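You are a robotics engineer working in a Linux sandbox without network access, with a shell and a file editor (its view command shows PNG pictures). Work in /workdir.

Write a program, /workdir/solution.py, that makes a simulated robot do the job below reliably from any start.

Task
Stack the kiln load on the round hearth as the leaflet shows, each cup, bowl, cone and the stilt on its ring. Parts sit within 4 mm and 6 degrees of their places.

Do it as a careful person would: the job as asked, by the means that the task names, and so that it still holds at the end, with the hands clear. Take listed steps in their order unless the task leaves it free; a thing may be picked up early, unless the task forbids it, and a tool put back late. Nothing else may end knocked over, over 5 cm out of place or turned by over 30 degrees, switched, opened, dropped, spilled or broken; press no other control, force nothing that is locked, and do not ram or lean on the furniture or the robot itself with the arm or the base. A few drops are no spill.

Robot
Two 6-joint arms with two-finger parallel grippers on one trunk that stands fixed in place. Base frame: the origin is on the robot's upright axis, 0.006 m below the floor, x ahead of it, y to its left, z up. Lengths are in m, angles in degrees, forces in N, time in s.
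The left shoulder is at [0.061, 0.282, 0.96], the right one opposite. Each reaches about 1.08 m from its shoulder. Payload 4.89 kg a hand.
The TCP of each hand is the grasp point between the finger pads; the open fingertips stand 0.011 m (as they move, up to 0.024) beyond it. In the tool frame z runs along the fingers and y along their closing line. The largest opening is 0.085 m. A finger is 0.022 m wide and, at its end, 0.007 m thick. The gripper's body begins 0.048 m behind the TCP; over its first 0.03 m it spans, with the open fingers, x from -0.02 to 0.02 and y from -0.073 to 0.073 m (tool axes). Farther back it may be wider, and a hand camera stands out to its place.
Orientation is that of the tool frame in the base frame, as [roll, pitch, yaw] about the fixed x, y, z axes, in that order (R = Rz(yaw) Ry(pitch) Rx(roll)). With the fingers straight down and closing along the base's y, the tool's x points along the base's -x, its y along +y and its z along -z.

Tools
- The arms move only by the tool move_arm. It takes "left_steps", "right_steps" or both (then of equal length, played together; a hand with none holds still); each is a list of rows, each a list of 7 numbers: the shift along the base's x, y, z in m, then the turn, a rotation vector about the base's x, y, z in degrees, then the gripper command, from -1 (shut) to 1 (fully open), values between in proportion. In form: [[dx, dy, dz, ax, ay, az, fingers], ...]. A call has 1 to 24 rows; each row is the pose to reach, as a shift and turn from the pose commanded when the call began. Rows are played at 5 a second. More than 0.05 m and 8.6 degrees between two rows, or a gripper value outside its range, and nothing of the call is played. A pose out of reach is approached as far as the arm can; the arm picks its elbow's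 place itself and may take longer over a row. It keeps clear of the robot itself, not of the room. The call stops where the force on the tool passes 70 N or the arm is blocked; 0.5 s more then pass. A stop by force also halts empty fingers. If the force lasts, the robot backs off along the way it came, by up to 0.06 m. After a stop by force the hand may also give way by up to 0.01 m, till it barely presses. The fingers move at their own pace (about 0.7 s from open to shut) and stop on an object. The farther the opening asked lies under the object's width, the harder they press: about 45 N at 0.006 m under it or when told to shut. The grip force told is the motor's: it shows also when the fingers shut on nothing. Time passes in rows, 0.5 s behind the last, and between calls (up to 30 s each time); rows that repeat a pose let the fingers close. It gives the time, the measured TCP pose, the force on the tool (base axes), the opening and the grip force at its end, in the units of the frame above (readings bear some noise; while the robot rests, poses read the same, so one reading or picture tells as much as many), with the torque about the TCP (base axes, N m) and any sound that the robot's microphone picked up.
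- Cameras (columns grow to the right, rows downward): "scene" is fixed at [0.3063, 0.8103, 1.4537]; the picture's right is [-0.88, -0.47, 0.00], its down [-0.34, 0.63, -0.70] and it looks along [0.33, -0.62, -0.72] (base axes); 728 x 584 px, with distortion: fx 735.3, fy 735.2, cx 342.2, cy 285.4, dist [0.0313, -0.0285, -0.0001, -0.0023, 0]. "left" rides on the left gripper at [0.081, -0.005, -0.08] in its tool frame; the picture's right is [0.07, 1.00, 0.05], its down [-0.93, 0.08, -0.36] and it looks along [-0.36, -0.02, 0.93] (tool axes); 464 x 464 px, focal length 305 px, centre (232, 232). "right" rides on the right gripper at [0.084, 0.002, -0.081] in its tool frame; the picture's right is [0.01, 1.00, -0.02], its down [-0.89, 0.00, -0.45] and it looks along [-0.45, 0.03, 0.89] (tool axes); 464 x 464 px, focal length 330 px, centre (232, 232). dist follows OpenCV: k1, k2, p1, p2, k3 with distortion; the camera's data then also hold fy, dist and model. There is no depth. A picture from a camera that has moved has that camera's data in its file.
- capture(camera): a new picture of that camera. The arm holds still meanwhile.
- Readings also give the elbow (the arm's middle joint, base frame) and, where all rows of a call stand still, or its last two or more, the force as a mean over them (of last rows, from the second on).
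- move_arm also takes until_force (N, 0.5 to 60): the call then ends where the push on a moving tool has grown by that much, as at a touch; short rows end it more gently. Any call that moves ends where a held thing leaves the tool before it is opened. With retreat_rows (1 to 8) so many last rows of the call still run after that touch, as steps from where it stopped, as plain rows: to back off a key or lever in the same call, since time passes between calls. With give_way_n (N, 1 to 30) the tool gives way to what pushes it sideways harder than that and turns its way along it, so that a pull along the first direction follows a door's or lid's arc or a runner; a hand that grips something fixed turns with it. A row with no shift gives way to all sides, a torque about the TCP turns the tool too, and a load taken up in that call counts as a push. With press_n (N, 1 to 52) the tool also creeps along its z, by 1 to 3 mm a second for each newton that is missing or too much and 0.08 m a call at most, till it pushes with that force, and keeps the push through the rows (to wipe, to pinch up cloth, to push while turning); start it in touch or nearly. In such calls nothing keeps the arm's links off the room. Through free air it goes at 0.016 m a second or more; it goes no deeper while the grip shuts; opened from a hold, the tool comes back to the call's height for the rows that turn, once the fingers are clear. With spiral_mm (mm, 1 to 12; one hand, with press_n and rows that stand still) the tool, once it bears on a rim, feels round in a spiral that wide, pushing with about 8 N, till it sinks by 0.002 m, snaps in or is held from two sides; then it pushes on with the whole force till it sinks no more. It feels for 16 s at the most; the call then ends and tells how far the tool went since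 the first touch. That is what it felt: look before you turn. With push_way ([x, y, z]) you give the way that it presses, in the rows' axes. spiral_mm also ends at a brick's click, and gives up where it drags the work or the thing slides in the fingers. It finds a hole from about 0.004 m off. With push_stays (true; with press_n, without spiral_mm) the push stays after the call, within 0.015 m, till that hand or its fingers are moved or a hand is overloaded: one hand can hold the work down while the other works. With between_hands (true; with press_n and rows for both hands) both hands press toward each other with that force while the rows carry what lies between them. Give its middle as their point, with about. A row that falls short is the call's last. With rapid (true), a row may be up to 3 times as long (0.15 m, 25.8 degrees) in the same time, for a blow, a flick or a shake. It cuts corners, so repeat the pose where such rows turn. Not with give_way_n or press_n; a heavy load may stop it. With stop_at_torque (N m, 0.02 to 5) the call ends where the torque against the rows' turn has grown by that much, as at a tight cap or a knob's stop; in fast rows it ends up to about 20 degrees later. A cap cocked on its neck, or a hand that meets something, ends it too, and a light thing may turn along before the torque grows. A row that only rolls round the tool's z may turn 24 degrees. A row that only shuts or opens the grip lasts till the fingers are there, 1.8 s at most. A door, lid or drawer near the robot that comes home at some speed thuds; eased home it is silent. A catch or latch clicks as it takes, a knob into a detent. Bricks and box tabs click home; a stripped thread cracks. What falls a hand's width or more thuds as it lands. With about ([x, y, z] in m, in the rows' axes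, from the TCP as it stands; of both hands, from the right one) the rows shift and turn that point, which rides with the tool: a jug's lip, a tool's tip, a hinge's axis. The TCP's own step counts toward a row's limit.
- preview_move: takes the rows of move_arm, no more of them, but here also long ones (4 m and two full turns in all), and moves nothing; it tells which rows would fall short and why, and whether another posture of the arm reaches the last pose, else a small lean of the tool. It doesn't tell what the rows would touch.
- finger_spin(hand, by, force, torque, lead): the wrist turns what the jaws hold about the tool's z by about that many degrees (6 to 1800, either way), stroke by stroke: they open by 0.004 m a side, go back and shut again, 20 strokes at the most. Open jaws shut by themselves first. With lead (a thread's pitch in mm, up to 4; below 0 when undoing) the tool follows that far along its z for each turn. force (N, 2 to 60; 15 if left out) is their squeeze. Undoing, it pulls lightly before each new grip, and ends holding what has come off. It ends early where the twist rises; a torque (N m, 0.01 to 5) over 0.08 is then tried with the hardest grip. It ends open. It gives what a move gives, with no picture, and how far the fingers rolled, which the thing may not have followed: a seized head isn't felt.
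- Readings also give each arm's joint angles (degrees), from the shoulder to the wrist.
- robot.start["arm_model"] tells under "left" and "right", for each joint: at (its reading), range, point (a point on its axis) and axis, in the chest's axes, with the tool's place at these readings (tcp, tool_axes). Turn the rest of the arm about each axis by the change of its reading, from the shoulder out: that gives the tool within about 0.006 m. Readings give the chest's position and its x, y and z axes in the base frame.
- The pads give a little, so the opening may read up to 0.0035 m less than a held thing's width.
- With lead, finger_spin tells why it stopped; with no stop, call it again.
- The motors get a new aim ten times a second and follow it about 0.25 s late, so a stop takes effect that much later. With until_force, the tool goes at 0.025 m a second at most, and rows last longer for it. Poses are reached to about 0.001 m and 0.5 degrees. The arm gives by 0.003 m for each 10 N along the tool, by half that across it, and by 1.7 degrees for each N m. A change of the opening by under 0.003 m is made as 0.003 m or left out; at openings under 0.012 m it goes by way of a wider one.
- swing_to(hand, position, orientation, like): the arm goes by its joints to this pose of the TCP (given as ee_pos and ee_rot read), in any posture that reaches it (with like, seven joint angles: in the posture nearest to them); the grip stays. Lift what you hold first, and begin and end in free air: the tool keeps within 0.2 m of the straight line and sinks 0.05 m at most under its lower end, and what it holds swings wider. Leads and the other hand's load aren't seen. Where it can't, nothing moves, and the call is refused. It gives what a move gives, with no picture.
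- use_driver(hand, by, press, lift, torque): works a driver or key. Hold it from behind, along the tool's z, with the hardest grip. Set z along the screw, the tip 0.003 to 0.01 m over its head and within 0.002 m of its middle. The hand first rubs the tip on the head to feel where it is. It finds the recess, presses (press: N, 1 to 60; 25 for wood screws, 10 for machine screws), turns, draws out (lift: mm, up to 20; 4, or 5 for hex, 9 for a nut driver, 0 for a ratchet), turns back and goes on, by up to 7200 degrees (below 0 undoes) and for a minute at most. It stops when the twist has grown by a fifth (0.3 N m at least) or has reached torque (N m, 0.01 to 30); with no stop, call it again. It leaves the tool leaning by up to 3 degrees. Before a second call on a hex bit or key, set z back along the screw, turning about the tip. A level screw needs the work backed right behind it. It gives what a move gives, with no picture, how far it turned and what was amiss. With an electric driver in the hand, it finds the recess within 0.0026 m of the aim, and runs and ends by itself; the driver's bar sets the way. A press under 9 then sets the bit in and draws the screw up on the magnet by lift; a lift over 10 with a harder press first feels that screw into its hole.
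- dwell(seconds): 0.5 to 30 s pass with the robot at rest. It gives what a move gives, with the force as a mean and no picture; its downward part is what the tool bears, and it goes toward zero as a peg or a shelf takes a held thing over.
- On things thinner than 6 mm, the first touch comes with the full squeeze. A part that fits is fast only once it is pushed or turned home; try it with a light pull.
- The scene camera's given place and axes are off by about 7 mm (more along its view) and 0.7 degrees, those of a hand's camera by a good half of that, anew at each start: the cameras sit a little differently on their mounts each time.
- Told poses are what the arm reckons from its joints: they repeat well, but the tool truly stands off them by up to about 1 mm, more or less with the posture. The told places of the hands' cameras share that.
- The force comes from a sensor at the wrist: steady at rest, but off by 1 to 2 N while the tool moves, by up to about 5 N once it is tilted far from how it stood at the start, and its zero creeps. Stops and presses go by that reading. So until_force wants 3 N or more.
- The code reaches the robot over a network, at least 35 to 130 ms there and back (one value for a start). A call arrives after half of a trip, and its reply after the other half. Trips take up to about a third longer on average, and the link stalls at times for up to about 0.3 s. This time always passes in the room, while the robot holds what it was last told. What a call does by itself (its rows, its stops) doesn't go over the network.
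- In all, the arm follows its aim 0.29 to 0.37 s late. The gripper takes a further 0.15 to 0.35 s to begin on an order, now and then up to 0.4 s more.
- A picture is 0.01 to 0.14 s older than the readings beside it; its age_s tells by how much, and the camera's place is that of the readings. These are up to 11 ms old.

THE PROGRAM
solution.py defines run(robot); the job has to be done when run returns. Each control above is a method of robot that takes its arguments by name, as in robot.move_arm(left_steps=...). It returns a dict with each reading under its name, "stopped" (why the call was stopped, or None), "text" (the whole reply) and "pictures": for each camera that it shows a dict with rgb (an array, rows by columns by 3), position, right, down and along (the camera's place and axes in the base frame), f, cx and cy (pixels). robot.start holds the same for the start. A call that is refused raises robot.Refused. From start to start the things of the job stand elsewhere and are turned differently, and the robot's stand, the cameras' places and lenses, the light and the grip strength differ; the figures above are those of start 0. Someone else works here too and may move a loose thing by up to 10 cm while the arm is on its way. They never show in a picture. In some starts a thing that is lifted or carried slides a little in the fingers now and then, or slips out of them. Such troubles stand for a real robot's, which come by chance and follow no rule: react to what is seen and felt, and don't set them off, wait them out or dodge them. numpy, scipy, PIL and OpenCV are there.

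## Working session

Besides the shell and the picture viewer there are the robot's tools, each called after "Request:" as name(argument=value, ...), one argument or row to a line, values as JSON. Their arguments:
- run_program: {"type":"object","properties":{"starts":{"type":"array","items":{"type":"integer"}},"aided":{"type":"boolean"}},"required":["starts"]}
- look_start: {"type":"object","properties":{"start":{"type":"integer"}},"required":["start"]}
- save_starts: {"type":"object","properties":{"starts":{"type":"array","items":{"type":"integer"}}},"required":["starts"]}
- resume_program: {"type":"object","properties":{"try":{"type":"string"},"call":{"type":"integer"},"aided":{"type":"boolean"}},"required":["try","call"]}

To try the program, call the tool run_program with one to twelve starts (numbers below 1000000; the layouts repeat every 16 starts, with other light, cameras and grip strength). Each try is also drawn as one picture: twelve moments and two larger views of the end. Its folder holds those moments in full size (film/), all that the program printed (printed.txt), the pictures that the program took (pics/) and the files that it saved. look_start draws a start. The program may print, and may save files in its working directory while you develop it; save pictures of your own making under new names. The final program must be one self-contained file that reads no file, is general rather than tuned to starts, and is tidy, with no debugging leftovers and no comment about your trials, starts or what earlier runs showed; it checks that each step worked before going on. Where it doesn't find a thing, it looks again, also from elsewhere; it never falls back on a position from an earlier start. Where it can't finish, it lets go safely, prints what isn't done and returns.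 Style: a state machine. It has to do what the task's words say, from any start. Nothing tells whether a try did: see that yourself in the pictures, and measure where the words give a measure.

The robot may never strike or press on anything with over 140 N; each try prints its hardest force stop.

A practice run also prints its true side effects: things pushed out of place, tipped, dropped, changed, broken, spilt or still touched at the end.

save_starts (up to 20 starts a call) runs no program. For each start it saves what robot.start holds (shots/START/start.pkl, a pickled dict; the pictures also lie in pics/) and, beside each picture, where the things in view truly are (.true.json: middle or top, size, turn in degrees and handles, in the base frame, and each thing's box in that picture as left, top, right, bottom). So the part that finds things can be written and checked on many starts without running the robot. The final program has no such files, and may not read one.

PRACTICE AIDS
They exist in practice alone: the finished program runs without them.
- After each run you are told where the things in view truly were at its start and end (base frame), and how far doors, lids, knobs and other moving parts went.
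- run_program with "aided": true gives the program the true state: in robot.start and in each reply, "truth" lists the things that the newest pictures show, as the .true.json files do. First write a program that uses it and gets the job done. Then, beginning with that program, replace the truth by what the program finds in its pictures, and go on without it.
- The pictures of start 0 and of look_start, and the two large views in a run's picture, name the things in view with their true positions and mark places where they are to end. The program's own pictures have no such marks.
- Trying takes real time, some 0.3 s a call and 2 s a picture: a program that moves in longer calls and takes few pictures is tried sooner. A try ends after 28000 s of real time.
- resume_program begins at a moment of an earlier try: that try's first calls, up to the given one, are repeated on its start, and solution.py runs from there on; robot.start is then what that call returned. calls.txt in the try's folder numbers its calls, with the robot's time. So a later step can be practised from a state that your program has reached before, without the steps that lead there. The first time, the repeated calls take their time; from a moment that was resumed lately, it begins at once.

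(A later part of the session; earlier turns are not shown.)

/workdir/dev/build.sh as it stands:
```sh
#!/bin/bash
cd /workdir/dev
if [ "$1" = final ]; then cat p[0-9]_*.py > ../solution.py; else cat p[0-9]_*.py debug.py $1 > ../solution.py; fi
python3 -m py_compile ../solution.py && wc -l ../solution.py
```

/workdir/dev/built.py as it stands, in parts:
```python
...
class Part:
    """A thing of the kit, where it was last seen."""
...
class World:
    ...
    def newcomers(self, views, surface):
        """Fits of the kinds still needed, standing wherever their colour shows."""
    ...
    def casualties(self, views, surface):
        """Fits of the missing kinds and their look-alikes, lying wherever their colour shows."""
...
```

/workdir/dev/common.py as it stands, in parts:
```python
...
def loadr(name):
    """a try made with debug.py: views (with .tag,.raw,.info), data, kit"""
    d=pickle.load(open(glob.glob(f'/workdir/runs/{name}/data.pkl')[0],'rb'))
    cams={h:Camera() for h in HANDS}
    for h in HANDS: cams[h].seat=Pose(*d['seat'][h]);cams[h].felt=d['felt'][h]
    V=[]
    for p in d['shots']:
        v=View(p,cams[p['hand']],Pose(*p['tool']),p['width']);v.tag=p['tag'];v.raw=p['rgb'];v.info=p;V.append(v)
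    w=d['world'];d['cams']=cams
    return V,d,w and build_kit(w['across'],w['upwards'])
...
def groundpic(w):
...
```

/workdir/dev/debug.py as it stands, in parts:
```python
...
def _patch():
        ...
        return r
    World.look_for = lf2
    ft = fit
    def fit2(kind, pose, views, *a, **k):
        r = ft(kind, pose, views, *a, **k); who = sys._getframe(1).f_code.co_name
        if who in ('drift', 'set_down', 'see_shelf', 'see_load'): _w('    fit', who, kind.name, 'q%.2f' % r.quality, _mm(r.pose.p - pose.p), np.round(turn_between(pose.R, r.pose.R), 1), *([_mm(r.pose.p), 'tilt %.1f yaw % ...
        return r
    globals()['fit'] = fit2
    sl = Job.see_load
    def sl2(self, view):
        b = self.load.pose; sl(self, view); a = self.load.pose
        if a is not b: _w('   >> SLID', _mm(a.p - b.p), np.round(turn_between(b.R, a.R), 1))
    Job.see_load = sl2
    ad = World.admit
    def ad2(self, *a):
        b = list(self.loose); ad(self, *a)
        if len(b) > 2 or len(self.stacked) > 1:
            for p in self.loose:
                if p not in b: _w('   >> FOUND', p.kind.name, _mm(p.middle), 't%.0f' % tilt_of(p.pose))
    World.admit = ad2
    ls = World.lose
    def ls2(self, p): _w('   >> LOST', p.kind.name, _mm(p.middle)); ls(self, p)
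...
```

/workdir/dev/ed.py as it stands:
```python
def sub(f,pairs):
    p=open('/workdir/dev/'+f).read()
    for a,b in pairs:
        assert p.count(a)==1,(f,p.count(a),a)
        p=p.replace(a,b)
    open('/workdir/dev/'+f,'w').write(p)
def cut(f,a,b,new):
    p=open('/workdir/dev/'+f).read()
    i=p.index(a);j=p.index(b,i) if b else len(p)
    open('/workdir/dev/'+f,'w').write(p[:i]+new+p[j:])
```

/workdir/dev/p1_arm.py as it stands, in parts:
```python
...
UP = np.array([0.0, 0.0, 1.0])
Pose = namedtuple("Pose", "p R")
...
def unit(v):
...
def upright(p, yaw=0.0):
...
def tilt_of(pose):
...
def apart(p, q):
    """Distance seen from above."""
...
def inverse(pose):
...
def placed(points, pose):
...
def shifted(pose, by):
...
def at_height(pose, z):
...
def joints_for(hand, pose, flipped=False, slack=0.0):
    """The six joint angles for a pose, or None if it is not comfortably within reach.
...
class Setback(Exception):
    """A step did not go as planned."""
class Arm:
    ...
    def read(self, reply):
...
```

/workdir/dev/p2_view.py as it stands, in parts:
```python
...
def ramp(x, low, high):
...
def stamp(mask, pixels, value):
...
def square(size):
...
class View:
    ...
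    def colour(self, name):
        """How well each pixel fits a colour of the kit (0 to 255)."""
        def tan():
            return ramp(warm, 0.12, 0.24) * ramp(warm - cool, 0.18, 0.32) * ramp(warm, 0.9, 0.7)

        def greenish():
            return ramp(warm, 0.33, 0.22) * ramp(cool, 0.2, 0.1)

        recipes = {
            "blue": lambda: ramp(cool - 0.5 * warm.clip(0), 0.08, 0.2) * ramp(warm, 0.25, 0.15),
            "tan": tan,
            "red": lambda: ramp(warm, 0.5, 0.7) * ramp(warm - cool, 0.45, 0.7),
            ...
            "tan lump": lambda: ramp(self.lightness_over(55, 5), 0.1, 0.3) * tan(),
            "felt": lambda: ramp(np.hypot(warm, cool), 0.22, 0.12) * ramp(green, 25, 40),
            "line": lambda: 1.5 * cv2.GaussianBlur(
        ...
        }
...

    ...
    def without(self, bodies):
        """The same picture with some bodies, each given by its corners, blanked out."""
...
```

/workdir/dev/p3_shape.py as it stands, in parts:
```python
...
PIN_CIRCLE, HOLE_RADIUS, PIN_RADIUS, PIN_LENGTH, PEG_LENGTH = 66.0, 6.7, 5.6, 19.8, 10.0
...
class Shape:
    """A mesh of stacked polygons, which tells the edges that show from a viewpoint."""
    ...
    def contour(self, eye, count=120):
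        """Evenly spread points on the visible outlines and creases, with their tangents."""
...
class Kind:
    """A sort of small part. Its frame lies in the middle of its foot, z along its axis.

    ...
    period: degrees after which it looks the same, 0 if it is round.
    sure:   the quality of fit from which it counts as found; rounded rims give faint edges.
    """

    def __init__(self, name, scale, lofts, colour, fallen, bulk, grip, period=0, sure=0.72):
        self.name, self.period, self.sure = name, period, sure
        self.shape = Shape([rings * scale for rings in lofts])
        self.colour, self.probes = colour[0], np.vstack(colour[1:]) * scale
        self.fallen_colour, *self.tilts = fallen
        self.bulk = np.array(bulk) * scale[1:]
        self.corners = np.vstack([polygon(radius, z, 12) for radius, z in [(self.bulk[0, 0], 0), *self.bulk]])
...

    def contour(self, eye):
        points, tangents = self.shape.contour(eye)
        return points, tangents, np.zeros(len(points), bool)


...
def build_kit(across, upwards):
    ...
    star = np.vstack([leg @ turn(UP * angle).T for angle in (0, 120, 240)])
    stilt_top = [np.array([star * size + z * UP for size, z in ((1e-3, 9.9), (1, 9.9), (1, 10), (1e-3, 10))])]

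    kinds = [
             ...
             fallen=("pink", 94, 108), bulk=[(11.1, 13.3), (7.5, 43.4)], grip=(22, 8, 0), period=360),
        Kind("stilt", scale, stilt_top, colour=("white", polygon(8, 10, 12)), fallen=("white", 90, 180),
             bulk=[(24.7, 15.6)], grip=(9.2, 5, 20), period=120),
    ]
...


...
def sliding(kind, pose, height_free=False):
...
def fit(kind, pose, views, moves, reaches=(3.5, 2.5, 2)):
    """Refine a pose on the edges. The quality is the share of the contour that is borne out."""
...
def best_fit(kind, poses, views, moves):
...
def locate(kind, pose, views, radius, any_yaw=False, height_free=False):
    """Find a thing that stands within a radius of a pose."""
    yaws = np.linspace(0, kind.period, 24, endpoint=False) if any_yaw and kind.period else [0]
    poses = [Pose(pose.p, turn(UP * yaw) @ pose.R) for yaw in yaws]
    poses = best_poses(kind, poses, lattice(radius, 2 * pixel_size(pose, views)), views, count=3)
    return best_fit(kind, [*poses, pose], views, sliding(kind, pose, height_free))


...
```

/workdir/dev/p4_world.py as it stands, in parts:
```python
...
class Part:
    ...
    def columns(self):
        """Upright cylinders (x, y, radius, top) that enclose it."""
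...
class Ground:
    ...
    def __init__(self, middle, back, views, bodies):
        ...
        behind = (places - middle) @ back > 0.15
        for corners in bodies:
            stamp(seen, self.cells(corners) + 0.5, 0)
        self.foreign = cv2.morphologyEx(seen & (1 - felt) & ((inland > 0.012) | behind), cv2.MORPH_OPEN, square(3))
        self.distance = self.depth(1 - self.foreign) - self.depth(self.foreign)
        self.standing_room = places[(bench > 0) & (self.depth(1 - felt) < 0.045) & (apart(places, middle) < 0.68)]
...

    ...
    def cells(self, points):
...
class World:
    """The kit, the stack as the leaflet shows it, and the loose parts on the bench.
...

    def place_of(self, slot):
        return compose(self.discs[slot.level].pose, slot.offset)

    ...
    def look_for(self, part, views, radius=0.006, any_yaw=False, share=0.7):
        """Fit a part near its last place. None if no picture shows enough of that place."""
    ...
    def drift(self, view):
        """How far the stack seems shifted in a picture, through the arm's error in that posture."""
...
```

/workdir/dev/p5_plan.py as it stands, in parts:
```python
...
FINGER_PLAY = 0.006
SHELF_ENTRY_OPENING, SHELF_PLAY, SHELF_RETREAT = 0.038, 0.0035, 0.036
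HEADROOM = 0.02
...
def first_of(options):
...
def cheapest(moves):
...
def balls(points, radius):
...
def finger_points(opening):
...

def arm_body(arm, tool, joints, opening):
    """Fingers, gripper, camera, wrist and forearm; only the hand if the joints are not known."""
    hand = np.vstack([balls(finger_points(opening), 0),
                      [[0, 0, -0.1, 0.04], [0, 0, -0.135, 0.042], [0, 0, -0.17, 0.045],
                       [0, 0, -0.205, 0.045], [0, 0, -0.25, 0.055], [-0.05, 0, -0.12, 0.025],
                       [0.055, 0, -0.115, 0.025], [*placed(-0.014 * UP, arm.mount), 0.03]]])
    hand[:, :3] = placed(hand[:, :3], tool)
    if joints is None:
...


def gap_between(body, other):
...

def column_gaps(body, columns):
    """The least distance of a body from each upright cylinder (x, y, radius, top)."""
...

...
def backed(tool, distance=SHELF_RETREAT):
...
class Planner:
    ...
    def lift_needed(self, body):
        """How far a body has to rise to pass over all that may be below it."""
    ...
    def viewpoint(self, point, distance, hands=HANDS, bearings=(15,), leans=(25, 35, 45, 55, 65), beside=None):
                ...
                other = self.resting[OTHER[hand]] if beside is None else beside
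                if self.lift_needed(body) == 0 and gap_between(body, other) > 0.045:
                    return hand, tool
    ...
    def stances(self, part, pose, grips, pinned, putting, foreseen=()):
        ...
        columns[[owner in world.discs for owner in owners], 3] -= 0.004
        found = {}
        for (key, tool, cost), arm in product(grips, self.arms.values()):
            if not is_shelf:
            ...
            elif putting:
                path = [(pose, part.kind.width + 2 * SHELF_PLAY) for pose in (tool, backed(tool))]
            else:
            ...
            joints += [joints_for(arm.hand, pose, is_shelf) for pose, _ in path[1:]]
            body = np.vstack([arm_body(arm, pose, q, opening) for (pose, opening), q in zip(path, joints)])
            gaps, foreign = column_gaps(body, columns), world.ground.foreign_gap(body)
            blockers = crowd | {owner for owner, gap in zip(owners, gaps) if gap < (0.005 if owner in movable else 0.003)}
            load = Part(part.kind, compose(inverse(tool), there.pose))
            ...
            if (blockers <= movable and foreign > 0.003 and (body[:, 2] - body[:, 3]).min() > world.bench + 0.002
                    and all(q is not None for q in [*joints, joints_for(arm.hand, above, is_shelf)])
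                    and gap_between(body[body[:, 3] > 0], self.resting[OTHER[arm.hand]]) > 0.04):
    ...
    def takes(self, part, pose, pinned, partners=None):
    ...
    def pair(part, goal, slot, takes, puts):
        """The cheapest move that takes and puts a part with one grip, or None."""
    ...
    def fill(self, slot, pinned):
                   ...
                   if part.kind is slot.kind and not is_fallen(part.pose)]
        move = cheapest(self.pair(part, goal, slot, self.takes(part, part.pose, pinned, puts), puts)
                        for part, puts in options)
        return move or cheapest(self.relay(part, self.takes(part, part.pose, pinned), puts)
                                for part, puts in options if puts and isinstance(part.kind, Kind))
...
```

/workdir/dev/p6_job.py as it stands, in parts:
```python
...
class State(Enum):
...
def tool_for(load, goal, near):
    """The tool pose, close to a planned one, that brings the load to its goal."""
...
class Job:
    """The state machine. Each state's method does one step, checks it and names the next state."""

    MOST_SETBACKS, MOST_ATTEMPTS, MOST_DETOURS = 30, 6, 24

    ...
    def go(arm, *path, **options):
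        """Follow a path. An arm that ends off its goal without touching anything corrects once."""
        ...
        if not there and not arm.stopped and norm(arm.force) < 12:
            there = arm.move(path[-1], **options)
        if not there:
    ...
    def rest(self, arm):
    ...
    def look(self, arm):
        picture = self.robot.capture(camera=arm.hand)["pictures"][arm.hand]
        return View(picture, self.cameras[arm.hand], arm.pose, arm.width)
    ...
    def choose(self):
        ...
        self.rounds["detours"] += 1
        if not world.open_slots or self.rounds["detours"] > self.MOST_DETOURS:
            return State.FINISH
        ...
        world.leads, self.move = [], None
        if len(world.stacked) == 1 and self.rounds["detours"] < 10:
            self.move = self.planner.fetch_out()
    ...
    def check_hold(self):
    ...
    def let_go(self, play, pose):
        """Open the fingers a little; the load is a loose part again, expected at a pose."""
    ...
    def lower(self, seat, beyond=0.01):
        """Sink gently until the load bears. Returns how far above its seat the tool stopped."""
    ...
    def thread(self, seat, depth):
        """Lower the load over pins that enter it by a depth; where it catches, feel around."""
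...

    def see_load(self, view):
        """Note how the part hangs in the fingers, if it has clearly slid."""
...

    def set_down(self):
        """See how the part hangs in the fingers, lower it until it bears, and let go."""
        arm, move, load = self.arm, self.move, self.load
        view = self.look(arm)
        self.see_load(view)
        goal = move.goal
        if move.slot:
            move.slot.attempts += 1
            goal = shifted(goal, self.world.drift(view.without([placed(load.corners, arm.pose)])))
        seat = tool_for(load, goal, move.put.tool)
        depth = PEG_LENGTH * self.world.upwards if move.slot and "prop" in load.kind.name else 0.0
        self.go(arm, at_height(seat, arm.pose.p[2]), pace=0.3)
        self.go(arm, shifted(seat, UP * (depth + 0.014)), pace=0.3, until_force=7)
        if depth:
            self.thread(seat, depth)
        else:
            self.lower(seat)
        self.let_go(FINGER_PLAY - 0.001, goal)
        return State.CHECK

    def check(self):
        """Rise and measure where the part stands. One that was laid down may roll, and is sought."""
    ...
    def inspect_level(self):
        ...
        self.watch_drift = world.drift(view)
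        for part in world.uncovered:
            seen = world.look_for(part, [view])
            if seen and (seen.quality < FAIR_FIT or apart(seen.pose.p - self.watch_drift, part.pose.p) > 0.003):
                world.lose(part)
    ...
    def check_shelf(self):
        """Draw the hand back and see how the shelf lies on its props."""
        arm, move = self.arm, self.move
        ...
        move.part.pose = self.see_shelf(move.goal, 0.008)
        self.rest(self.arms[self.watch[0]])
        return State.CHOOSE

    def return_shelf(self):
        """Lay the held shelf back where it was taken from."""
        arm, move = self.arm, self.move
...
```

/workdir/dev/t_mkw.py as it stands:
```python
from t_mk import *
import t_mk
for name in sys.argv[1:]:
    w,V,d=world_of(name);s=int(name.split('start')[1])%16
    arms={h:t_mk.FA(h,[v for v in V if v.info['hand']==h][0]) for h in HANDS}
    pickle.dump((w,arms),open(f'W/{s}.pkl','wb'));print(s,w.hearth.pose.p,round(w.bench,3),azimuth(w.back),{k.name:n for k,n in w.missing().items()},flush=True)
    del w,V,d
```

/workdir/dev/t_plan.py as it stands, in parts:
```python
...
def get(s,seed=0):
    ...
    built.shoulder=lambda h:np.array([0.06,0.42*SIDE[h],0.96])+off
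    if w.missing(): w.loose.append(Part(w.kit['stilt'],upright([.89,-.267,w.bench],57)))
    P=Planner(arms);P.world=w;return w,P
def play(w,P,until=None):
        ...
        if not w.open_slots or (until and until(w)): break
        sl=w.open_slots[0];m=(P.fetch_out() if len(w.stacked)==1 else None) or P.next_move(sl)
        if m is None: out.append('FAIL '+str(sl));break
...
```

View /workdir/dev/a.png

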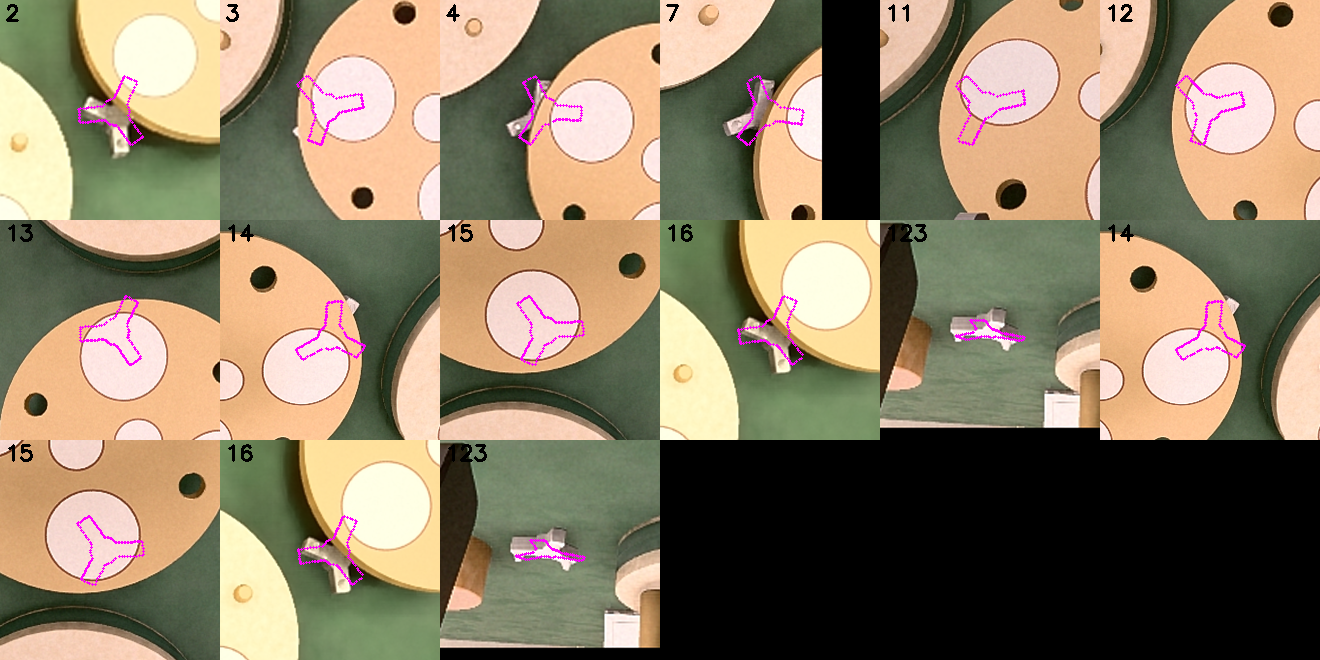

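```bash
cd /workdir/dev && export OMP_NUM_THREADS=1 && python3 - <<'E'
from ed import *
sub('p3_shape.py',[
('''    sure:   the quality of fit from which it counts as found; rounded rims give faint edges.
    """

    def __init__(self, name, scale, lofts, colour, fallen, bulk, grip, period=0, sure=0.72):
        self.name, self.period, self.sure = name, period, sure
        self.shape = Shape([rings * scale for rings in lofts])
''','''    sure:   the quality of fit from which it counts as found; rounded rims give faint edges.
    face:   what shows of it from above, if its sides are lost in its own shadow then.
    """

    def __init__(self, name, scale, lofts, colour, fallen, bulk, grip, period=0, sure=0.72, face=None):
        self.name, self.period, self.sure = name, period, sure
        self.shape = Shape([rings * scale for rings in lofts])
        self.face = Shape([rings * scale for rings in face]) if face else self.shape
'''),
('''        points, tangents = self.shape.contour(eye)
        return points, tangents, np.zeros''','''        points, tangents = (self.face if unit(eye)[2] > 0.55 else self.shape).contour(eye)
        return points, tangents, np.zeros'''),
('''    stilt_top = [np.array([star * size + z * UP for size, z in ((1e-3, 9.9), (1, 9.9), (1, 10), (1e-3, 10))])]
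''','''    stilt, stilt_top = ([np.array([star * size + z * UP for size, z in ((1e-3, low), (1, low), (1, 10), (1e-3, 10))])]
                        for low in (0, 9.9))
'''),
('''Kind("stilt", scale, stilt_top,''','''Kind("stilt", scale, stilt,'''),
('''grip=(9.2, 5, 20), period=120),''','''grip=(9.2, 5, 20), period=120, face=stilt_top),'''),
('''    """Find a thing that stands within a radius of a pose."""
    yaws''','''    """Find a thing within a radius of a pose. It takes a clearly better fit to put it elsewhere."""
    yaws'''),
('''    return best_fit(kind, [*poses, pose], views, sliding(kind, pose, height_free))
''','''    moves = sliding(kind, pose, height_free)
    here, elsewhere = fit(kind, pose, views, moves), best_fit(kind, poses, views, moves)
    return elsewhere if elsewhere.quality > here.quality + (0 if any_yaw else 0.1) else here
'''),
])
sub('p2_view.py',[
('''        recipes = {
''','''        def felt():
            tinted = ramp(np.hypot(warm, cool), 0.22, 0.12) * ramp(green, 25, 40)
            usual = np.median(green[tinted >= min(0.9, tinted.max())])
            return tinted * ramp(green, 1.5 * usual + 12, 1.3 * usual + 10)

        recipes = {
'''),
('''"felt": lambda: ramp(np.hypot(warm, cool), 0.22, 0.12) * ramp(green, 25, 40),''','''"felt": felt,'''),
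])
sub('p4_world.py',[
('''        for corners in bodies:
            stamp(seen, self.cells(corners) + 0.5, 0)
        self.foreign = cv2.morphologyEx(seen & (1 - felt) & ((inland > 0.012) | behind), cv2.MORPH_OPEN, square(3))
''','''        vacant = np.ones_like(felt)
        for corners in bodies:
            stamp(vacant, self.cells(corners) + 0.5, 0)
        strange = seen & vacant & (1 - felt) & ((inland > 0.012) | behind)
        _, labels = cv2.connectedComponents(cv2.morphologyEx(strange, cv2.MORPH_OPEN, square(3)))
        more_than_shadows = labels[(labels > 0) & (self.depth(vacant) > 0.02)]
        self.foreign = np.isin(labels, more_than_shadows).astype(np.uint8)
'''),
('''    def place_of(self, slot):''','''    def covers(self, part):
        """Whether something loose lies under a part."""
        return any(apart(part.middle, other.middle) < part.kind.radius + other.kind.radius
                   and other.top < part.bottom + 0.004 for other in self.loose)

    def place_of(self, slot):'''),
])
sub('p5_plan.py',[
('''SHELF_ENTRY_OPENING, SHELF_PLAY, SHELF_RETREAT = 0.038, 0.0035, 0.036''','''SHELF_ENTRY_OPENING, SHELF_PLAY, SHELF_RELEASE_RISE, SHELF_RETREAT = 0.038, 0.0035, 0.0025, 0.036'''),
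('''def arm_body(arm, tool, joints, opening):
    """Fingers, gripper, camera, wrist and forearm; only the hand if the joints are not known."""
    hand = np.vstack([balls(finger_points(opening), 0),
                      [[0, 0, -0.1, 0.04], [0, 0, -0.135, 0.042], [0, 0, -0.17, 0.045],
                       [0, 0, -0.205, 0.045], [0, 0, -0.25, 0.055], [-0.05, 0, -0.12, 0.025],
                       [0.055, 0, -0.115, 0.025], [*placed(-0.014 * UP, arm.mount), 0.03]]])
''','''def arm_body(arm, tool, joints, opening):
    """Fingers, wrist, gripper, camera and forearm; only the hand if the joints are not known."""
    hand = np.vstack([balls(finger_points(opening), 0),
                      [[0, 0, -0.25, 0.055], [0, 0, -0.205, 0.045], [0, 0, -0.17, 0.045],
                       [0, 0, -0.135, 0.042], [0, 0, -0.1, 0.04], [-0.05, 0, -0.12, 0.025],
                       [0.055, 0, -0.115, 0.025], [*placed(-0.014 * UP, arm.mount), 0.03]]])
'''),
('''def column_gaps(body, columns):''','''def cramped(body):
    """Whether the gripper or the camera of an arm's body comes close to its own forearm."""
    return gap_between(body[-16:-10], body[-7:]) < 0.028


def column_gaps(body, columns):'''),
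('''if self.lift_needed(body) == 0 and gap_between(body, other) > 0.045:''','''if self.lift_needed(body) == 0 and gap_between(body, other) > 0.045 and not cramped(body):'''),
('''        found = {}
        for (key''','''        margins = [0.005 if owner in movable else 0.003 for owner in owners]
        if is_shelf and putting:
            columns[[bool(owner) and owner.kind.name == "cup" and owner not in others for owner in owners], 3] -= 0.002
        found = {}
        for (key'''),
('''                path = [(pose, part.kind.width + 2 * SHELF_PLAY) for pose in (tool, backed(tool))]''',
'''                path = [(shifted(pose, UP * SHELF_RELEASE_RISE), part.kind.width + 2 * SHELF_PLAY)
                        for pose in (tool, backed(tool))]'''),
('''            body = np.vstack([arm_body(arm, pose, q, opening) for (pose, opening), q in zip(path, joints)])
''','''            bodies = [arm_body(arm, pose, q, opening) for (pose, opening), q in zip(path, joints)]
            if any(q is None for q in joints) or any(map(cramped, bodies)):
                continue
            body = np.vstack(bodies)
'''),
('''{owner for owner, gap in zip(owners, gaps) if gap < (0.005 if owner in movable else 0.003)}''','''{owner for owner, gap, margin in zip(owners, gaps, margins) if gap < margin}'''),
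('''                    and all(q is not None for q in [*joints, joints_for(arm.hand, above, is_shelf)])''','''                    and joints_for(arm.hand, above, is_shelf) is not None'''),
('''        move = cheapest(self.pair(part, goal, slot, self.takes(part, part.pose, pinned, puts), puts)
                        for part, puts in options)
''','''        moves = [self.pair(part, goal, slot, self.takes(part, part.pose, pinned, puts), puts) for part, puts in options]
        move = cheapest(move for move in moves if move and self.world.covers(move.part)) or cheapest(moves)
'''),
])
cut('p6_job.py','    def see_load(self, view):','    def check(self):','''    def set_down(self):
        """Lower the part until it bears, and let go. It may have slid down in the fingers."""
        arm, move, load = self.arm, self.move, self.load
        goal = move.goal
        if move.slot:
            move.slot.attempts += 1
            goal = shifted(goal, self.world.drift(self.look(arm).without([placed(load.corners, arm.pose)])))
        seat = tool_for(load, goal, move.put.tool)
        depth = PEG_LENGTH * self.world.upwards if move.slot and "prop" in load.kind.name else 0.0
        self.go(arm, at_height(seat, arm.pose.p[2]), pace=0.3)
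        if arm.move(shifted(seat, UP * (depth + 0.014)), pace=0.3, until_force=7) or not arm.stopped:
            self.thread(seat, depth) if depth else self.lower(seat)
        elif move.slot:
            raise Setback(f"the {load.kind.name} meets something above its place")
        self.check_hold()
        self.let_go(FINGER_PLAY - 0.001, goal)
        return State.CHECK

''')
sub('p6_job.py',[
('''    MOST_SETBACKS, MOST_ATTEMPTS, MOST_DETOURS = 30, 6, 24''','''    MOST_SETBACKS, MOST_ATTEMPTS, MOST_DETOURS, MOST_PICTURES = 30, 6, 24, 420'''),
('''            there = arm.move(path[-1], **options)''','''            there = arm.move(path[-1], **{**options, "pace": 0.1})'''),
('''        picture = self.robot.capture''','''        self.rounds["pictures"] += 1
        picture = self.robot.capture'''),
('''        if not world.open_slots or self.rounds["detours"] > self.MOST_DETOURS:''','''        if (not world.open_slots or self.rounds["detours"] > self.MOST_DETOURS
                or self.rounds["pictures"] > self.MOST_PICTURES):'''),
('''        if len(world.stacked) == 1 and self.rounds["detours"] < 10:''','''        if not world.uncovered and self.rounds["detours"] < 10:'''),
('''        for part in world.uncovered:
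            seen = world.look_for(part, [view])
''','''        self.rounds[move.slot] += 1
        for part in world.uncovered if self.rounds[move.slot] < 3 else []:
            seen = world.look_for(part, [view])
'''),
('''        self.thread(seat, depth)
        self.let_go(SHELF_PLAY, goal)
''','''        self.thread(seat, depth)
        self.go(arm, shifted(arm.pose, UP * SHELF_RELEASE_RISE), pace=0.1)
        self.let_go(SHELF_PLAY, goal)
'''),
('''        self.rest(self.arms[self.watch[0]])
        return State.CHOOSE
''','''        self.rest(self.arms[self.watch[0]])
        self.unfound.clear()
        self.world.leads.append(placed(placed(move.goal.p, inverse(move.put.tool)), move.take.tool))
        return State.CHOOSE
'''),
('''        """Draw the hand back and see how the shelf lies on its props."""''','''        """Draw the hand back and see how the shelf lies. Missing parts may have been under it."""'''),
])
p=open('debug.py').read();i=p.index('    sl = Job.see_load');j=p.index('    ad = World.admit');open('debug.py','w').write(p[:i]+p[j:])
E
python3 t_mkw.py 008_start0 009_start1 011_start2 011_start3 009_start4 011_start5 009_start6 011_start7 > /tmp/a.txt 2>&1 &
python3 t_mkw.py 011_start8 011_start9 011_start10 011_start11 010_start12 010_start13 010_start15; wait; cat /tmp/a.txt
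cat > t_g.py <<'E'
from t_plan import *
ims=[]
for s in [s for s in range(16) if s!=14]:
    w,P=get(s);im=groundpic(w)[60:290];cv2.putText(im,str(s),(5,20),0,.7,(0,0,0),2);ims.append(im);print(s,'%.3f %.3f'%(w.across*1e3,w.upwards*1e3),end='; ')
ims.append(ims[0]*0)
cv2.imwrite('a.png',np.vstack([np.hstack(ims[i:i+4]) for i in range(0,16,4)]))
E
python3 t_g.py
```

```text
8 [ 0.8468 -0.1625  0.7435] 0.714 -9.582562290512323 {}
9 [0.9156 0.1465 0.6739] 0.647 10.321724214173203 {}
10 [ 0.901  -0.033   0.6716] 0.643 -0.8727831181763388 {}
11 [ 0.9393 -0.1112  0.779 ] 0.748 -6.803089988148794 {'stilt': 1}
12 [ 0.9174 -0.3145  0.7511] 0.72 -13.802413872239097 {}
13 [ 0.8881 -0.0321  0.81  ] 0.779 2.450285823543745 {}
15 [ 0.8336 -0.1468  0.7947] 0.764 -12.829714734818854 {}
0 [0.8644 0.129  0.7073] 0.677 6.2434652461801186 {}
1 [0.8745 0.0641 0.7929] 0.759 11.682535622731335 {}
2 [ 0.922  -0.0643  0.7478] 0.721 3.0562155978558985 {}
3 [ 0.8751 -0.2273  0.7284] 0.699 -6.275048761254783 {}
4 [ 0.8694 -0.2067  0.8316] 0.8 -10.073990647190431 {}
5 [0.9288 0.1802 0.7194] 0.691 17.529965984879336 {}
6 [ 0.8085 -0.131   0.7474] 0.721 -15.809575344485221 {}
7 [0.901  0.1061 0.7476] 0.721 8.371324695814513 {}
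0 1.116 1.002; 1 1.093 1.141; 2 0.960 0.885; 3 0.984 0.995; 4 1.091 1.038; 5 1.077 0.953; 6 0.998 0.875; 7 0.971 0.895; 8 1.018 0.999; 9 1.024 0.893; 10 0.922 0.946; 11 1.189 1.034; 12 1.154 1.053; 13 1.076 1.037; 15 1.113 1.025; 
```

View /workdir/dev/a.png

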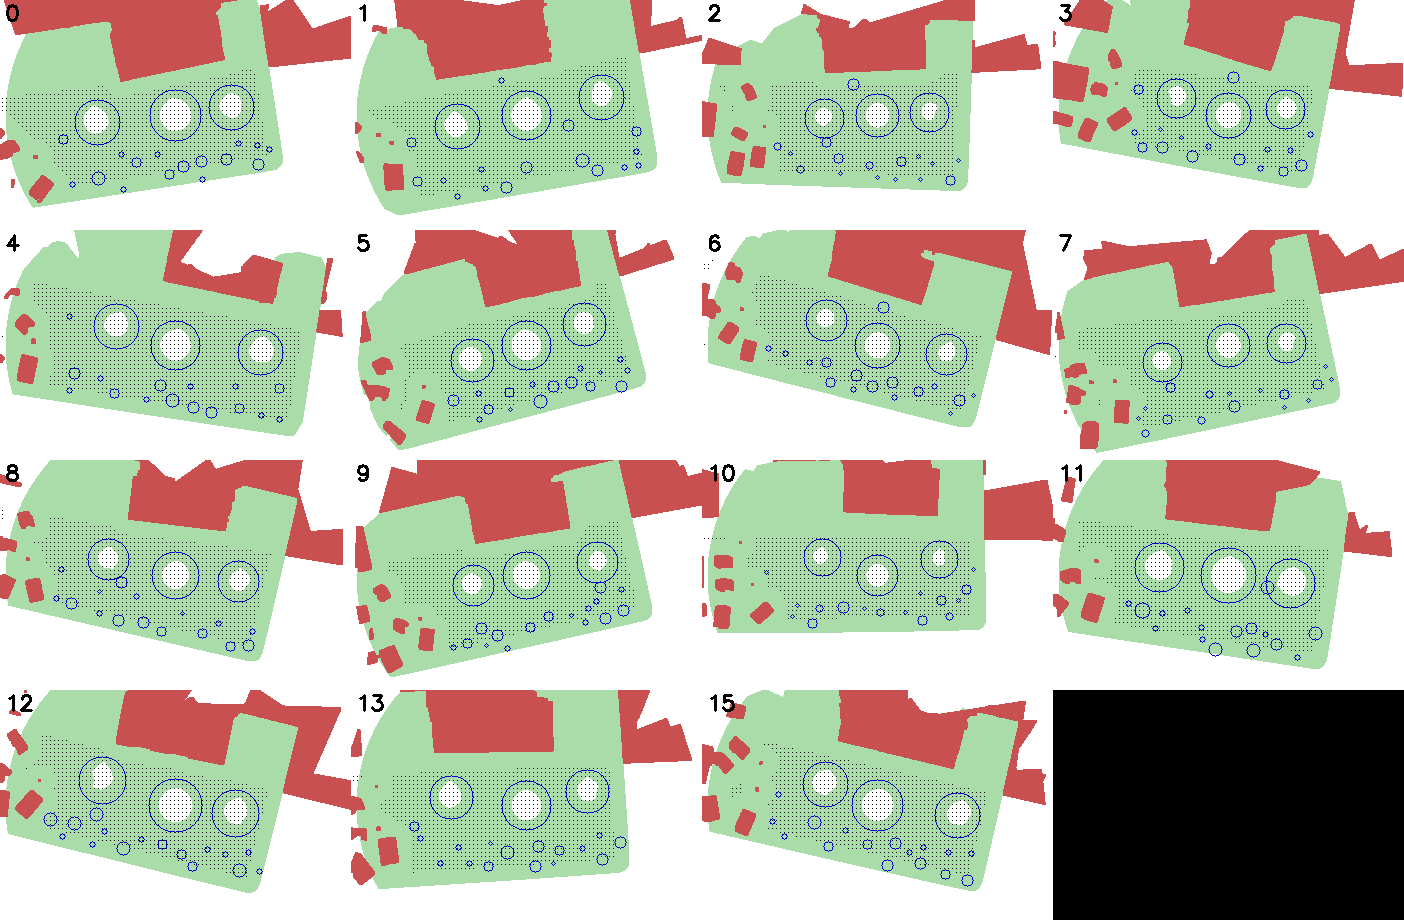

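```bash
cd /workdir/dev && export OMP_NUM_THREADS=1 && python3 - <<'E'
from ed import *
sub('p5_plan.py',[('''            columns[[bool(owner) and owner.kind.name == "cup" and owner not in others for owner in owners], 3] -= 0.002
''','''            columns[[owner in world.uncovered for owner in owners], 3] -= 0.002
''')])
sub('t_plan.py',[("if len(w.stacked)==1 else None","if not w.uncovered else None")])
E
cat > t_st2.py <<'E'
from t_plan import *
def replay(name,idx=None):
    V,d,kit=loadr(name);w,P=get(int(name.split('start')[1])%16)
    S=[i for i,v in enumerate(V) if v.tag=='search'] if idx is None else idx
    for i,j in zip(S[::2],S[1::2]):
        info=V[j].info
        if not any(n=='stilt' for n,_ in info['loose']) or idx:
            w.loose=[Part(w.kit[n],Pose(*p)) for n,p in info['loose'] if n!='stilt']
            st=[Part(w.kit[n],Pose(*p)) for n,p in info['stacked'][1:]]
            for sl in w.slots:
                sl.part=first_of(p for p in st if p.kind is sl.kind)
                if sl.part: st.remove(sl.part)
            vs=[V[i],V[j]];t=time.time()
            r=w.casualties(vs,w.ground.standing_room)+w.newcomers(vs,w.ground.standing_room)
            r=sorted([x for x in r if x and x.kind.name=='stilt'],key=lambda x:-x.quality)
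            print(name,i,'%.0fs'%(time.time()-t),[('%.2f'%x.quality,(1e3*placed(x.kind.middle,x.pose)).astype(int).tolist(),round(tilt_of(x.pose))) for x in r[:5]],flush=True)
replay('011_start8');replay('011_start5');replay('011_start11');replay('010_start13',[56,57]);replay('010_start15',[56,57])
E
python3 t_plan.py "[0]" > /tmp/a.txt 2>&1 &
python3 t_st2.py; wait; cat /tmp/a.txt
```

```text
011_start8 102 13s [('0.86', [826, 17, 721], 178), ('0.86', [826, 17, 721], 178), ('0.86', [826, 17, 721], 178), ('0.86', [826, 17, 721], 178), ('0.86', [826, 17, 721], 178)]
011_start8 109 11s [('0.85', [824, 16, 721], 180), ('0.85', [824, 16, 721], 180), ('0.84', [824, 16, 721], 180), ('0.84', [824, 16, 721], 180), ('0.84', [824, 16, 721], 180)]
011_start8 115 3s [('0.69', [740, -25, 730], 91), ('0.69', [740, -25, 730], 91), ('0.68', [740, -25, 730], 91), ('0.68', [740, -25, 730], 91), ('0.40', [603, -11, 721], 0)]
011_start5 102 4s [('0.96', [786, 142, 698], 0), ('0.71', [787, 142, 698], 177), ('0.71', [787, 142, 698], 177), ('0.71', [787, 142, 698], 178), ('0.71', [787, 142, 698], 177)]
011_start11 26 11s [('0.48', [791, 404, 778], 80), ('0.47', [781, 409, 768], 84), ('0.46', [934, 509, 756], 0), ('0.43', [940, 527, 756], 0), ('0.41', [653, 175, 756], 0)]
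011_start11 33 10s [('0.46', [782, 412, 770], 93), ('0.46', [1071, 448, 756], 0), ('0.46', [782, 412, 770], 93), ('0.37', [1081, 552, 756], 0), ('0.37', [827, 541, 756], 0)]
011_start11 36 12s [('0.54', [844, 544, 769], 95), ('0.53', [839, 547, 770], 84), ('0.52', [844, 544, 769], 96), ('0.52', [838, 544, 777], 83), ('0.48', [762, 446, 772], 103)]
011_start11 63 10s [('0.42', [1088, 456, 756], 0), ('0.40', [826, 541, 756], 0), ('0.36', [923, 504, 756], 0), ('0.35', [808, 550, 756], 0), ('0.35', [838, 557, 756], 0)]
011_start11 65 13s [('0.49', [921, 546, 756], 0), ('0.47', [824, 534, 756], 0), ('0.45', [932, 506, 756], 0), ('0.45', [924, 493, 756], 0), ('0.44', [941, 526, 756], 0)]
011_start11 67 6s [('0.39', [633, -26, 756], 0), ('0.31', [633, 44, 756], 0), ('0.28', [643, 69, 756], 0)]
011_start11 121 5s [('0.50', [595, -86, 786], 87), ('0.48', [613, -93, 777], 89), ('0.48', [594, -133, 768], 87), ('0.46', [618, -99, 774], 91), ('0.46', [609, -116, 772], 89)]
010_start13 56 11s [('0.98', [709, -64, 786], 0), ('0.72', [709, -64, 786], 179), ('0.71', [709, -64, 786], 179), ('0.71', [709, -64, 786], 179), ('0.71', [709, -64, 786], 179)]
010_start15 56 34s [('0.84', [643, -159, 771], 179), ('0.84', [643, -159, 771], 179), ('0.84', [643, -159, 771], 179), ('0.84', [643, -159, 771], 179), ('0.84', [643, -159, 771], 179)]
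0 0 22s shel:r56/4.3 shel:l68/2.0
0 1 18s shel:r68/1.4 cone:l45/3.0 shel:l68/0.5
0 2 21s PARK-pot:l45/3.6 PARK-pot:r25/0.1 shel:l62/3.6 shel:r68/1.3
0 3 26s PARK-pot:r25/0.2 shel:r62/2.8 shel:r68/0.9
0 4 16s shel:l68/2.2 shel:r68/0.6
0 5 14s shel:l68/2.0 shel:r68/2.2
0 6 30s PARK-pot:r15/0.4 PARK-bowl:r35/0.5 shel:l68/2.6 shel:r68/1.1
0 7 16s shel:r56/5.8 shel:l56/6.5
0 8 19s shel:l56/4.1 shel:r68/0.8
0 9 19s PARK-shor:r25/0.0 shel:r68/2.3 shel:l68/1.0
0 10 21s PARK-pot:l25/0.0 shel:l68/2.6 shel:r68/1.4
0 11 15s cone:r15/2.8 shel:r56/3.1 shel:l68/1.9 stil:r25/2.9
0 12 16s shel:r68/1.7 shel:l68/0.8
0 13 18s shel:r68/1.7 shel:l68/0.6
0 15 22s shel:r62/2.3 PARK-pot:r25/0.0 shel:l68/0.6
```

```bash
cd /workdir/dev && export OMP_NUM_THREADS=1 && python3 - <<'E'
from ed import *
sub('p3_shape.py',[("period=120, face=stilt_top","period=120, sure=0.64, face=stilt_top")])
sub('t_plan.py',[("upright([.89,-.267,w.bench],57)","upright([.8978,-.2711,w.bench],27.6+seed*37)")])
E
./build.sh
timeout 570 python3 t_plan.py "[1,2]" > /tmp/a.txt 2>&1 &
timeout 100 python3 t_plan.py "[0]" 11; timeout 500 python3 t_plan.py "[3,4]"; wait; cat /tmp/a.txt
```

```text
2200 ../solution.py
0 11 15s cone:r15/2.8 shel:r56/3.1 PARK-stil:r15/3.4 shel:l68/1.9
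3 0 23s shel:l68/1.6 shel:r68/0.6
3 1 18s cone:l45/2.9 shel:r68/1.8 PARK-cone:l45/2.9 shel:l68/0.4
3 2 20s PARK-pot:l45/3.6 shel:l68/3.5 shel:r68/1.7
3 3 23s PARK-pot:r35/0.4 shel:r56/3.5 shel:r68/1.0
3 4 17s shel:r68/2.0 shel:r68/1.5
3 5 15s shel:l68/1.8 shel:r68/0.7
3 6 30s PARK-pot:r15/0.4 PARK-bowl:r35/0.6 shel:l56/4.2 shel:r68/1.1
3 7 16s shel:l68/2.5 shel:r68/2.1
3 8 22s PARK-shor:r25/0.0 shel:r56/5.6 shel:r68/2.0
3 9 13s shel:l68/4.0 shel:l68/1.0
3 10 18s shel:l62/4.9 shel:r68/1.4
3 11 13s shel:r68/1.9 cone:r25/3.3 shel:l68/0.6 FAIL stilt over the upper shelf
3 12 17s shel:r56/4.7 shel:r56/5.6
3 13 19s shel:r68/1.7 shel:l68/0.6
3 15 20s shel:r68/1.6 shel:l68/0.7
4 0 20s shel:l68/2.1 shel:r68/0.6
4 1 19s shel:l68/1.3 PARK-cone:l35/1.0 shel:r68/0.6
4 2 17s PARK-shor:r25/0.0 shel:l68/4.3 shel:r68/1.3 FAIL pot over the upper shelf
4 3 23s PARK-pot:r25/0.3 shel:r68/2.4 shel:l68/0.9
4 4 15s shel:l68/1.7 shel:r68/0.6
4 5 15s shel:l68/1.8 shel:l68/0.7
4 6 28s PARK-pot:r15/0.4 PARK-bowl:r35/0.5 shel:l56/5.5 shel:r68/1.1
4 7 17s PARK-bowl:r15/0.1 shel:r68/2.9 shel:l62/3.2
4 8 19s shel:l56/5.4 shel:r68/0.8
4 9 13s shel:l68/2.5 shel:l68/1.0
4 10 20s PARK-bowl:r15/0.1 shel:r62/3.5 PARK-pot:l25/0.0 shel:l68/1.6
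1 0 23s shel:r68/3.2 shel:l68/1.1
1 1 19s shel:r68/1.7 cone:l35/3.4 shel:l68/0.5
1 2 14s shel:r56/6.5 shel:r68/1.3 FAIL pot over the upper shelf
1 3 24s PARK-pot:r35/0.3 shel:r68/2.2 shel:l68/1.5
1 4 17s shel:r68/2.1 shel:r68/0.6
1 5 14s shel:l68/4.4 cone:l35/3.2 shel:r68/0.7
1 6 33s PARK-bowl:r25/0.2 PARK-bowl:r25/0.0 shel:r68/3.1 shel:l68/1.4
1 7 16s shel:l68/2.4 shel:l68/1.8
1 8 20s shel:r56/5.4 shel:r68/0.8
1 9 14s shel:r68/2.5 shel:l68/3.3
1 10 17s shel:l56/5.3 FAIL shelf over the lower shelf
1 11 11s shel:r56/3.1 cone:l45/3.5 shel:l68/0.5 stil:r25/2.8
1 12 14s shel:r68/1.7 shel:r68/0.6
1 13 16s shel:r56/5.5 shel:l68/0.6
1 15 21s shel:r68/1.6 shel:l68/0.7
2 0 22s shel:l68/2.7 shel:r68/0.6
2 1 18s shel:r68/1.4 cone:r15/2.9 shel:r68/0.5
2 2 15s shel:r62/5.2 shel:r68/1.3 FAIL pot over the upper shelf
2 3 26s PARK-pot:r25/0.1 shel:r68/2.0 shel:l68/1.0
2 4 16s shel:l68/1.6 shel:r68/0.6
2 5 15s shel:l68/1.9 shel:r68/0.7
2 6 30s PARK-pot:r15/0.4 PARK-bowl:r25/0.7 shel:l68/4.5 shel:r68/1.1
2 7 13s shel:l68/2.5 FAIL shelf over the lower shelf
2 8 20s shel:l56/5.0 shel:r68/1.4
2 9 16s PARK-shor:r25/0.0 shel:r68/2.4 shel:l68/1.0
2 10 18s shel:r68/2.8 shel:l68/1.5
2 11 14s shel:r68/1.6 shel:l68/0.5 stil:r45/3.2
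2 12 16s PARK-shor:r25/0.0 shel:r68/1.5 FAIL shelf over the lower shelf
2 13 17s shel:r68/2.0 shel:r68/0.6
2 15 20s shel:r62/3.1 shel:l68/0.6
```

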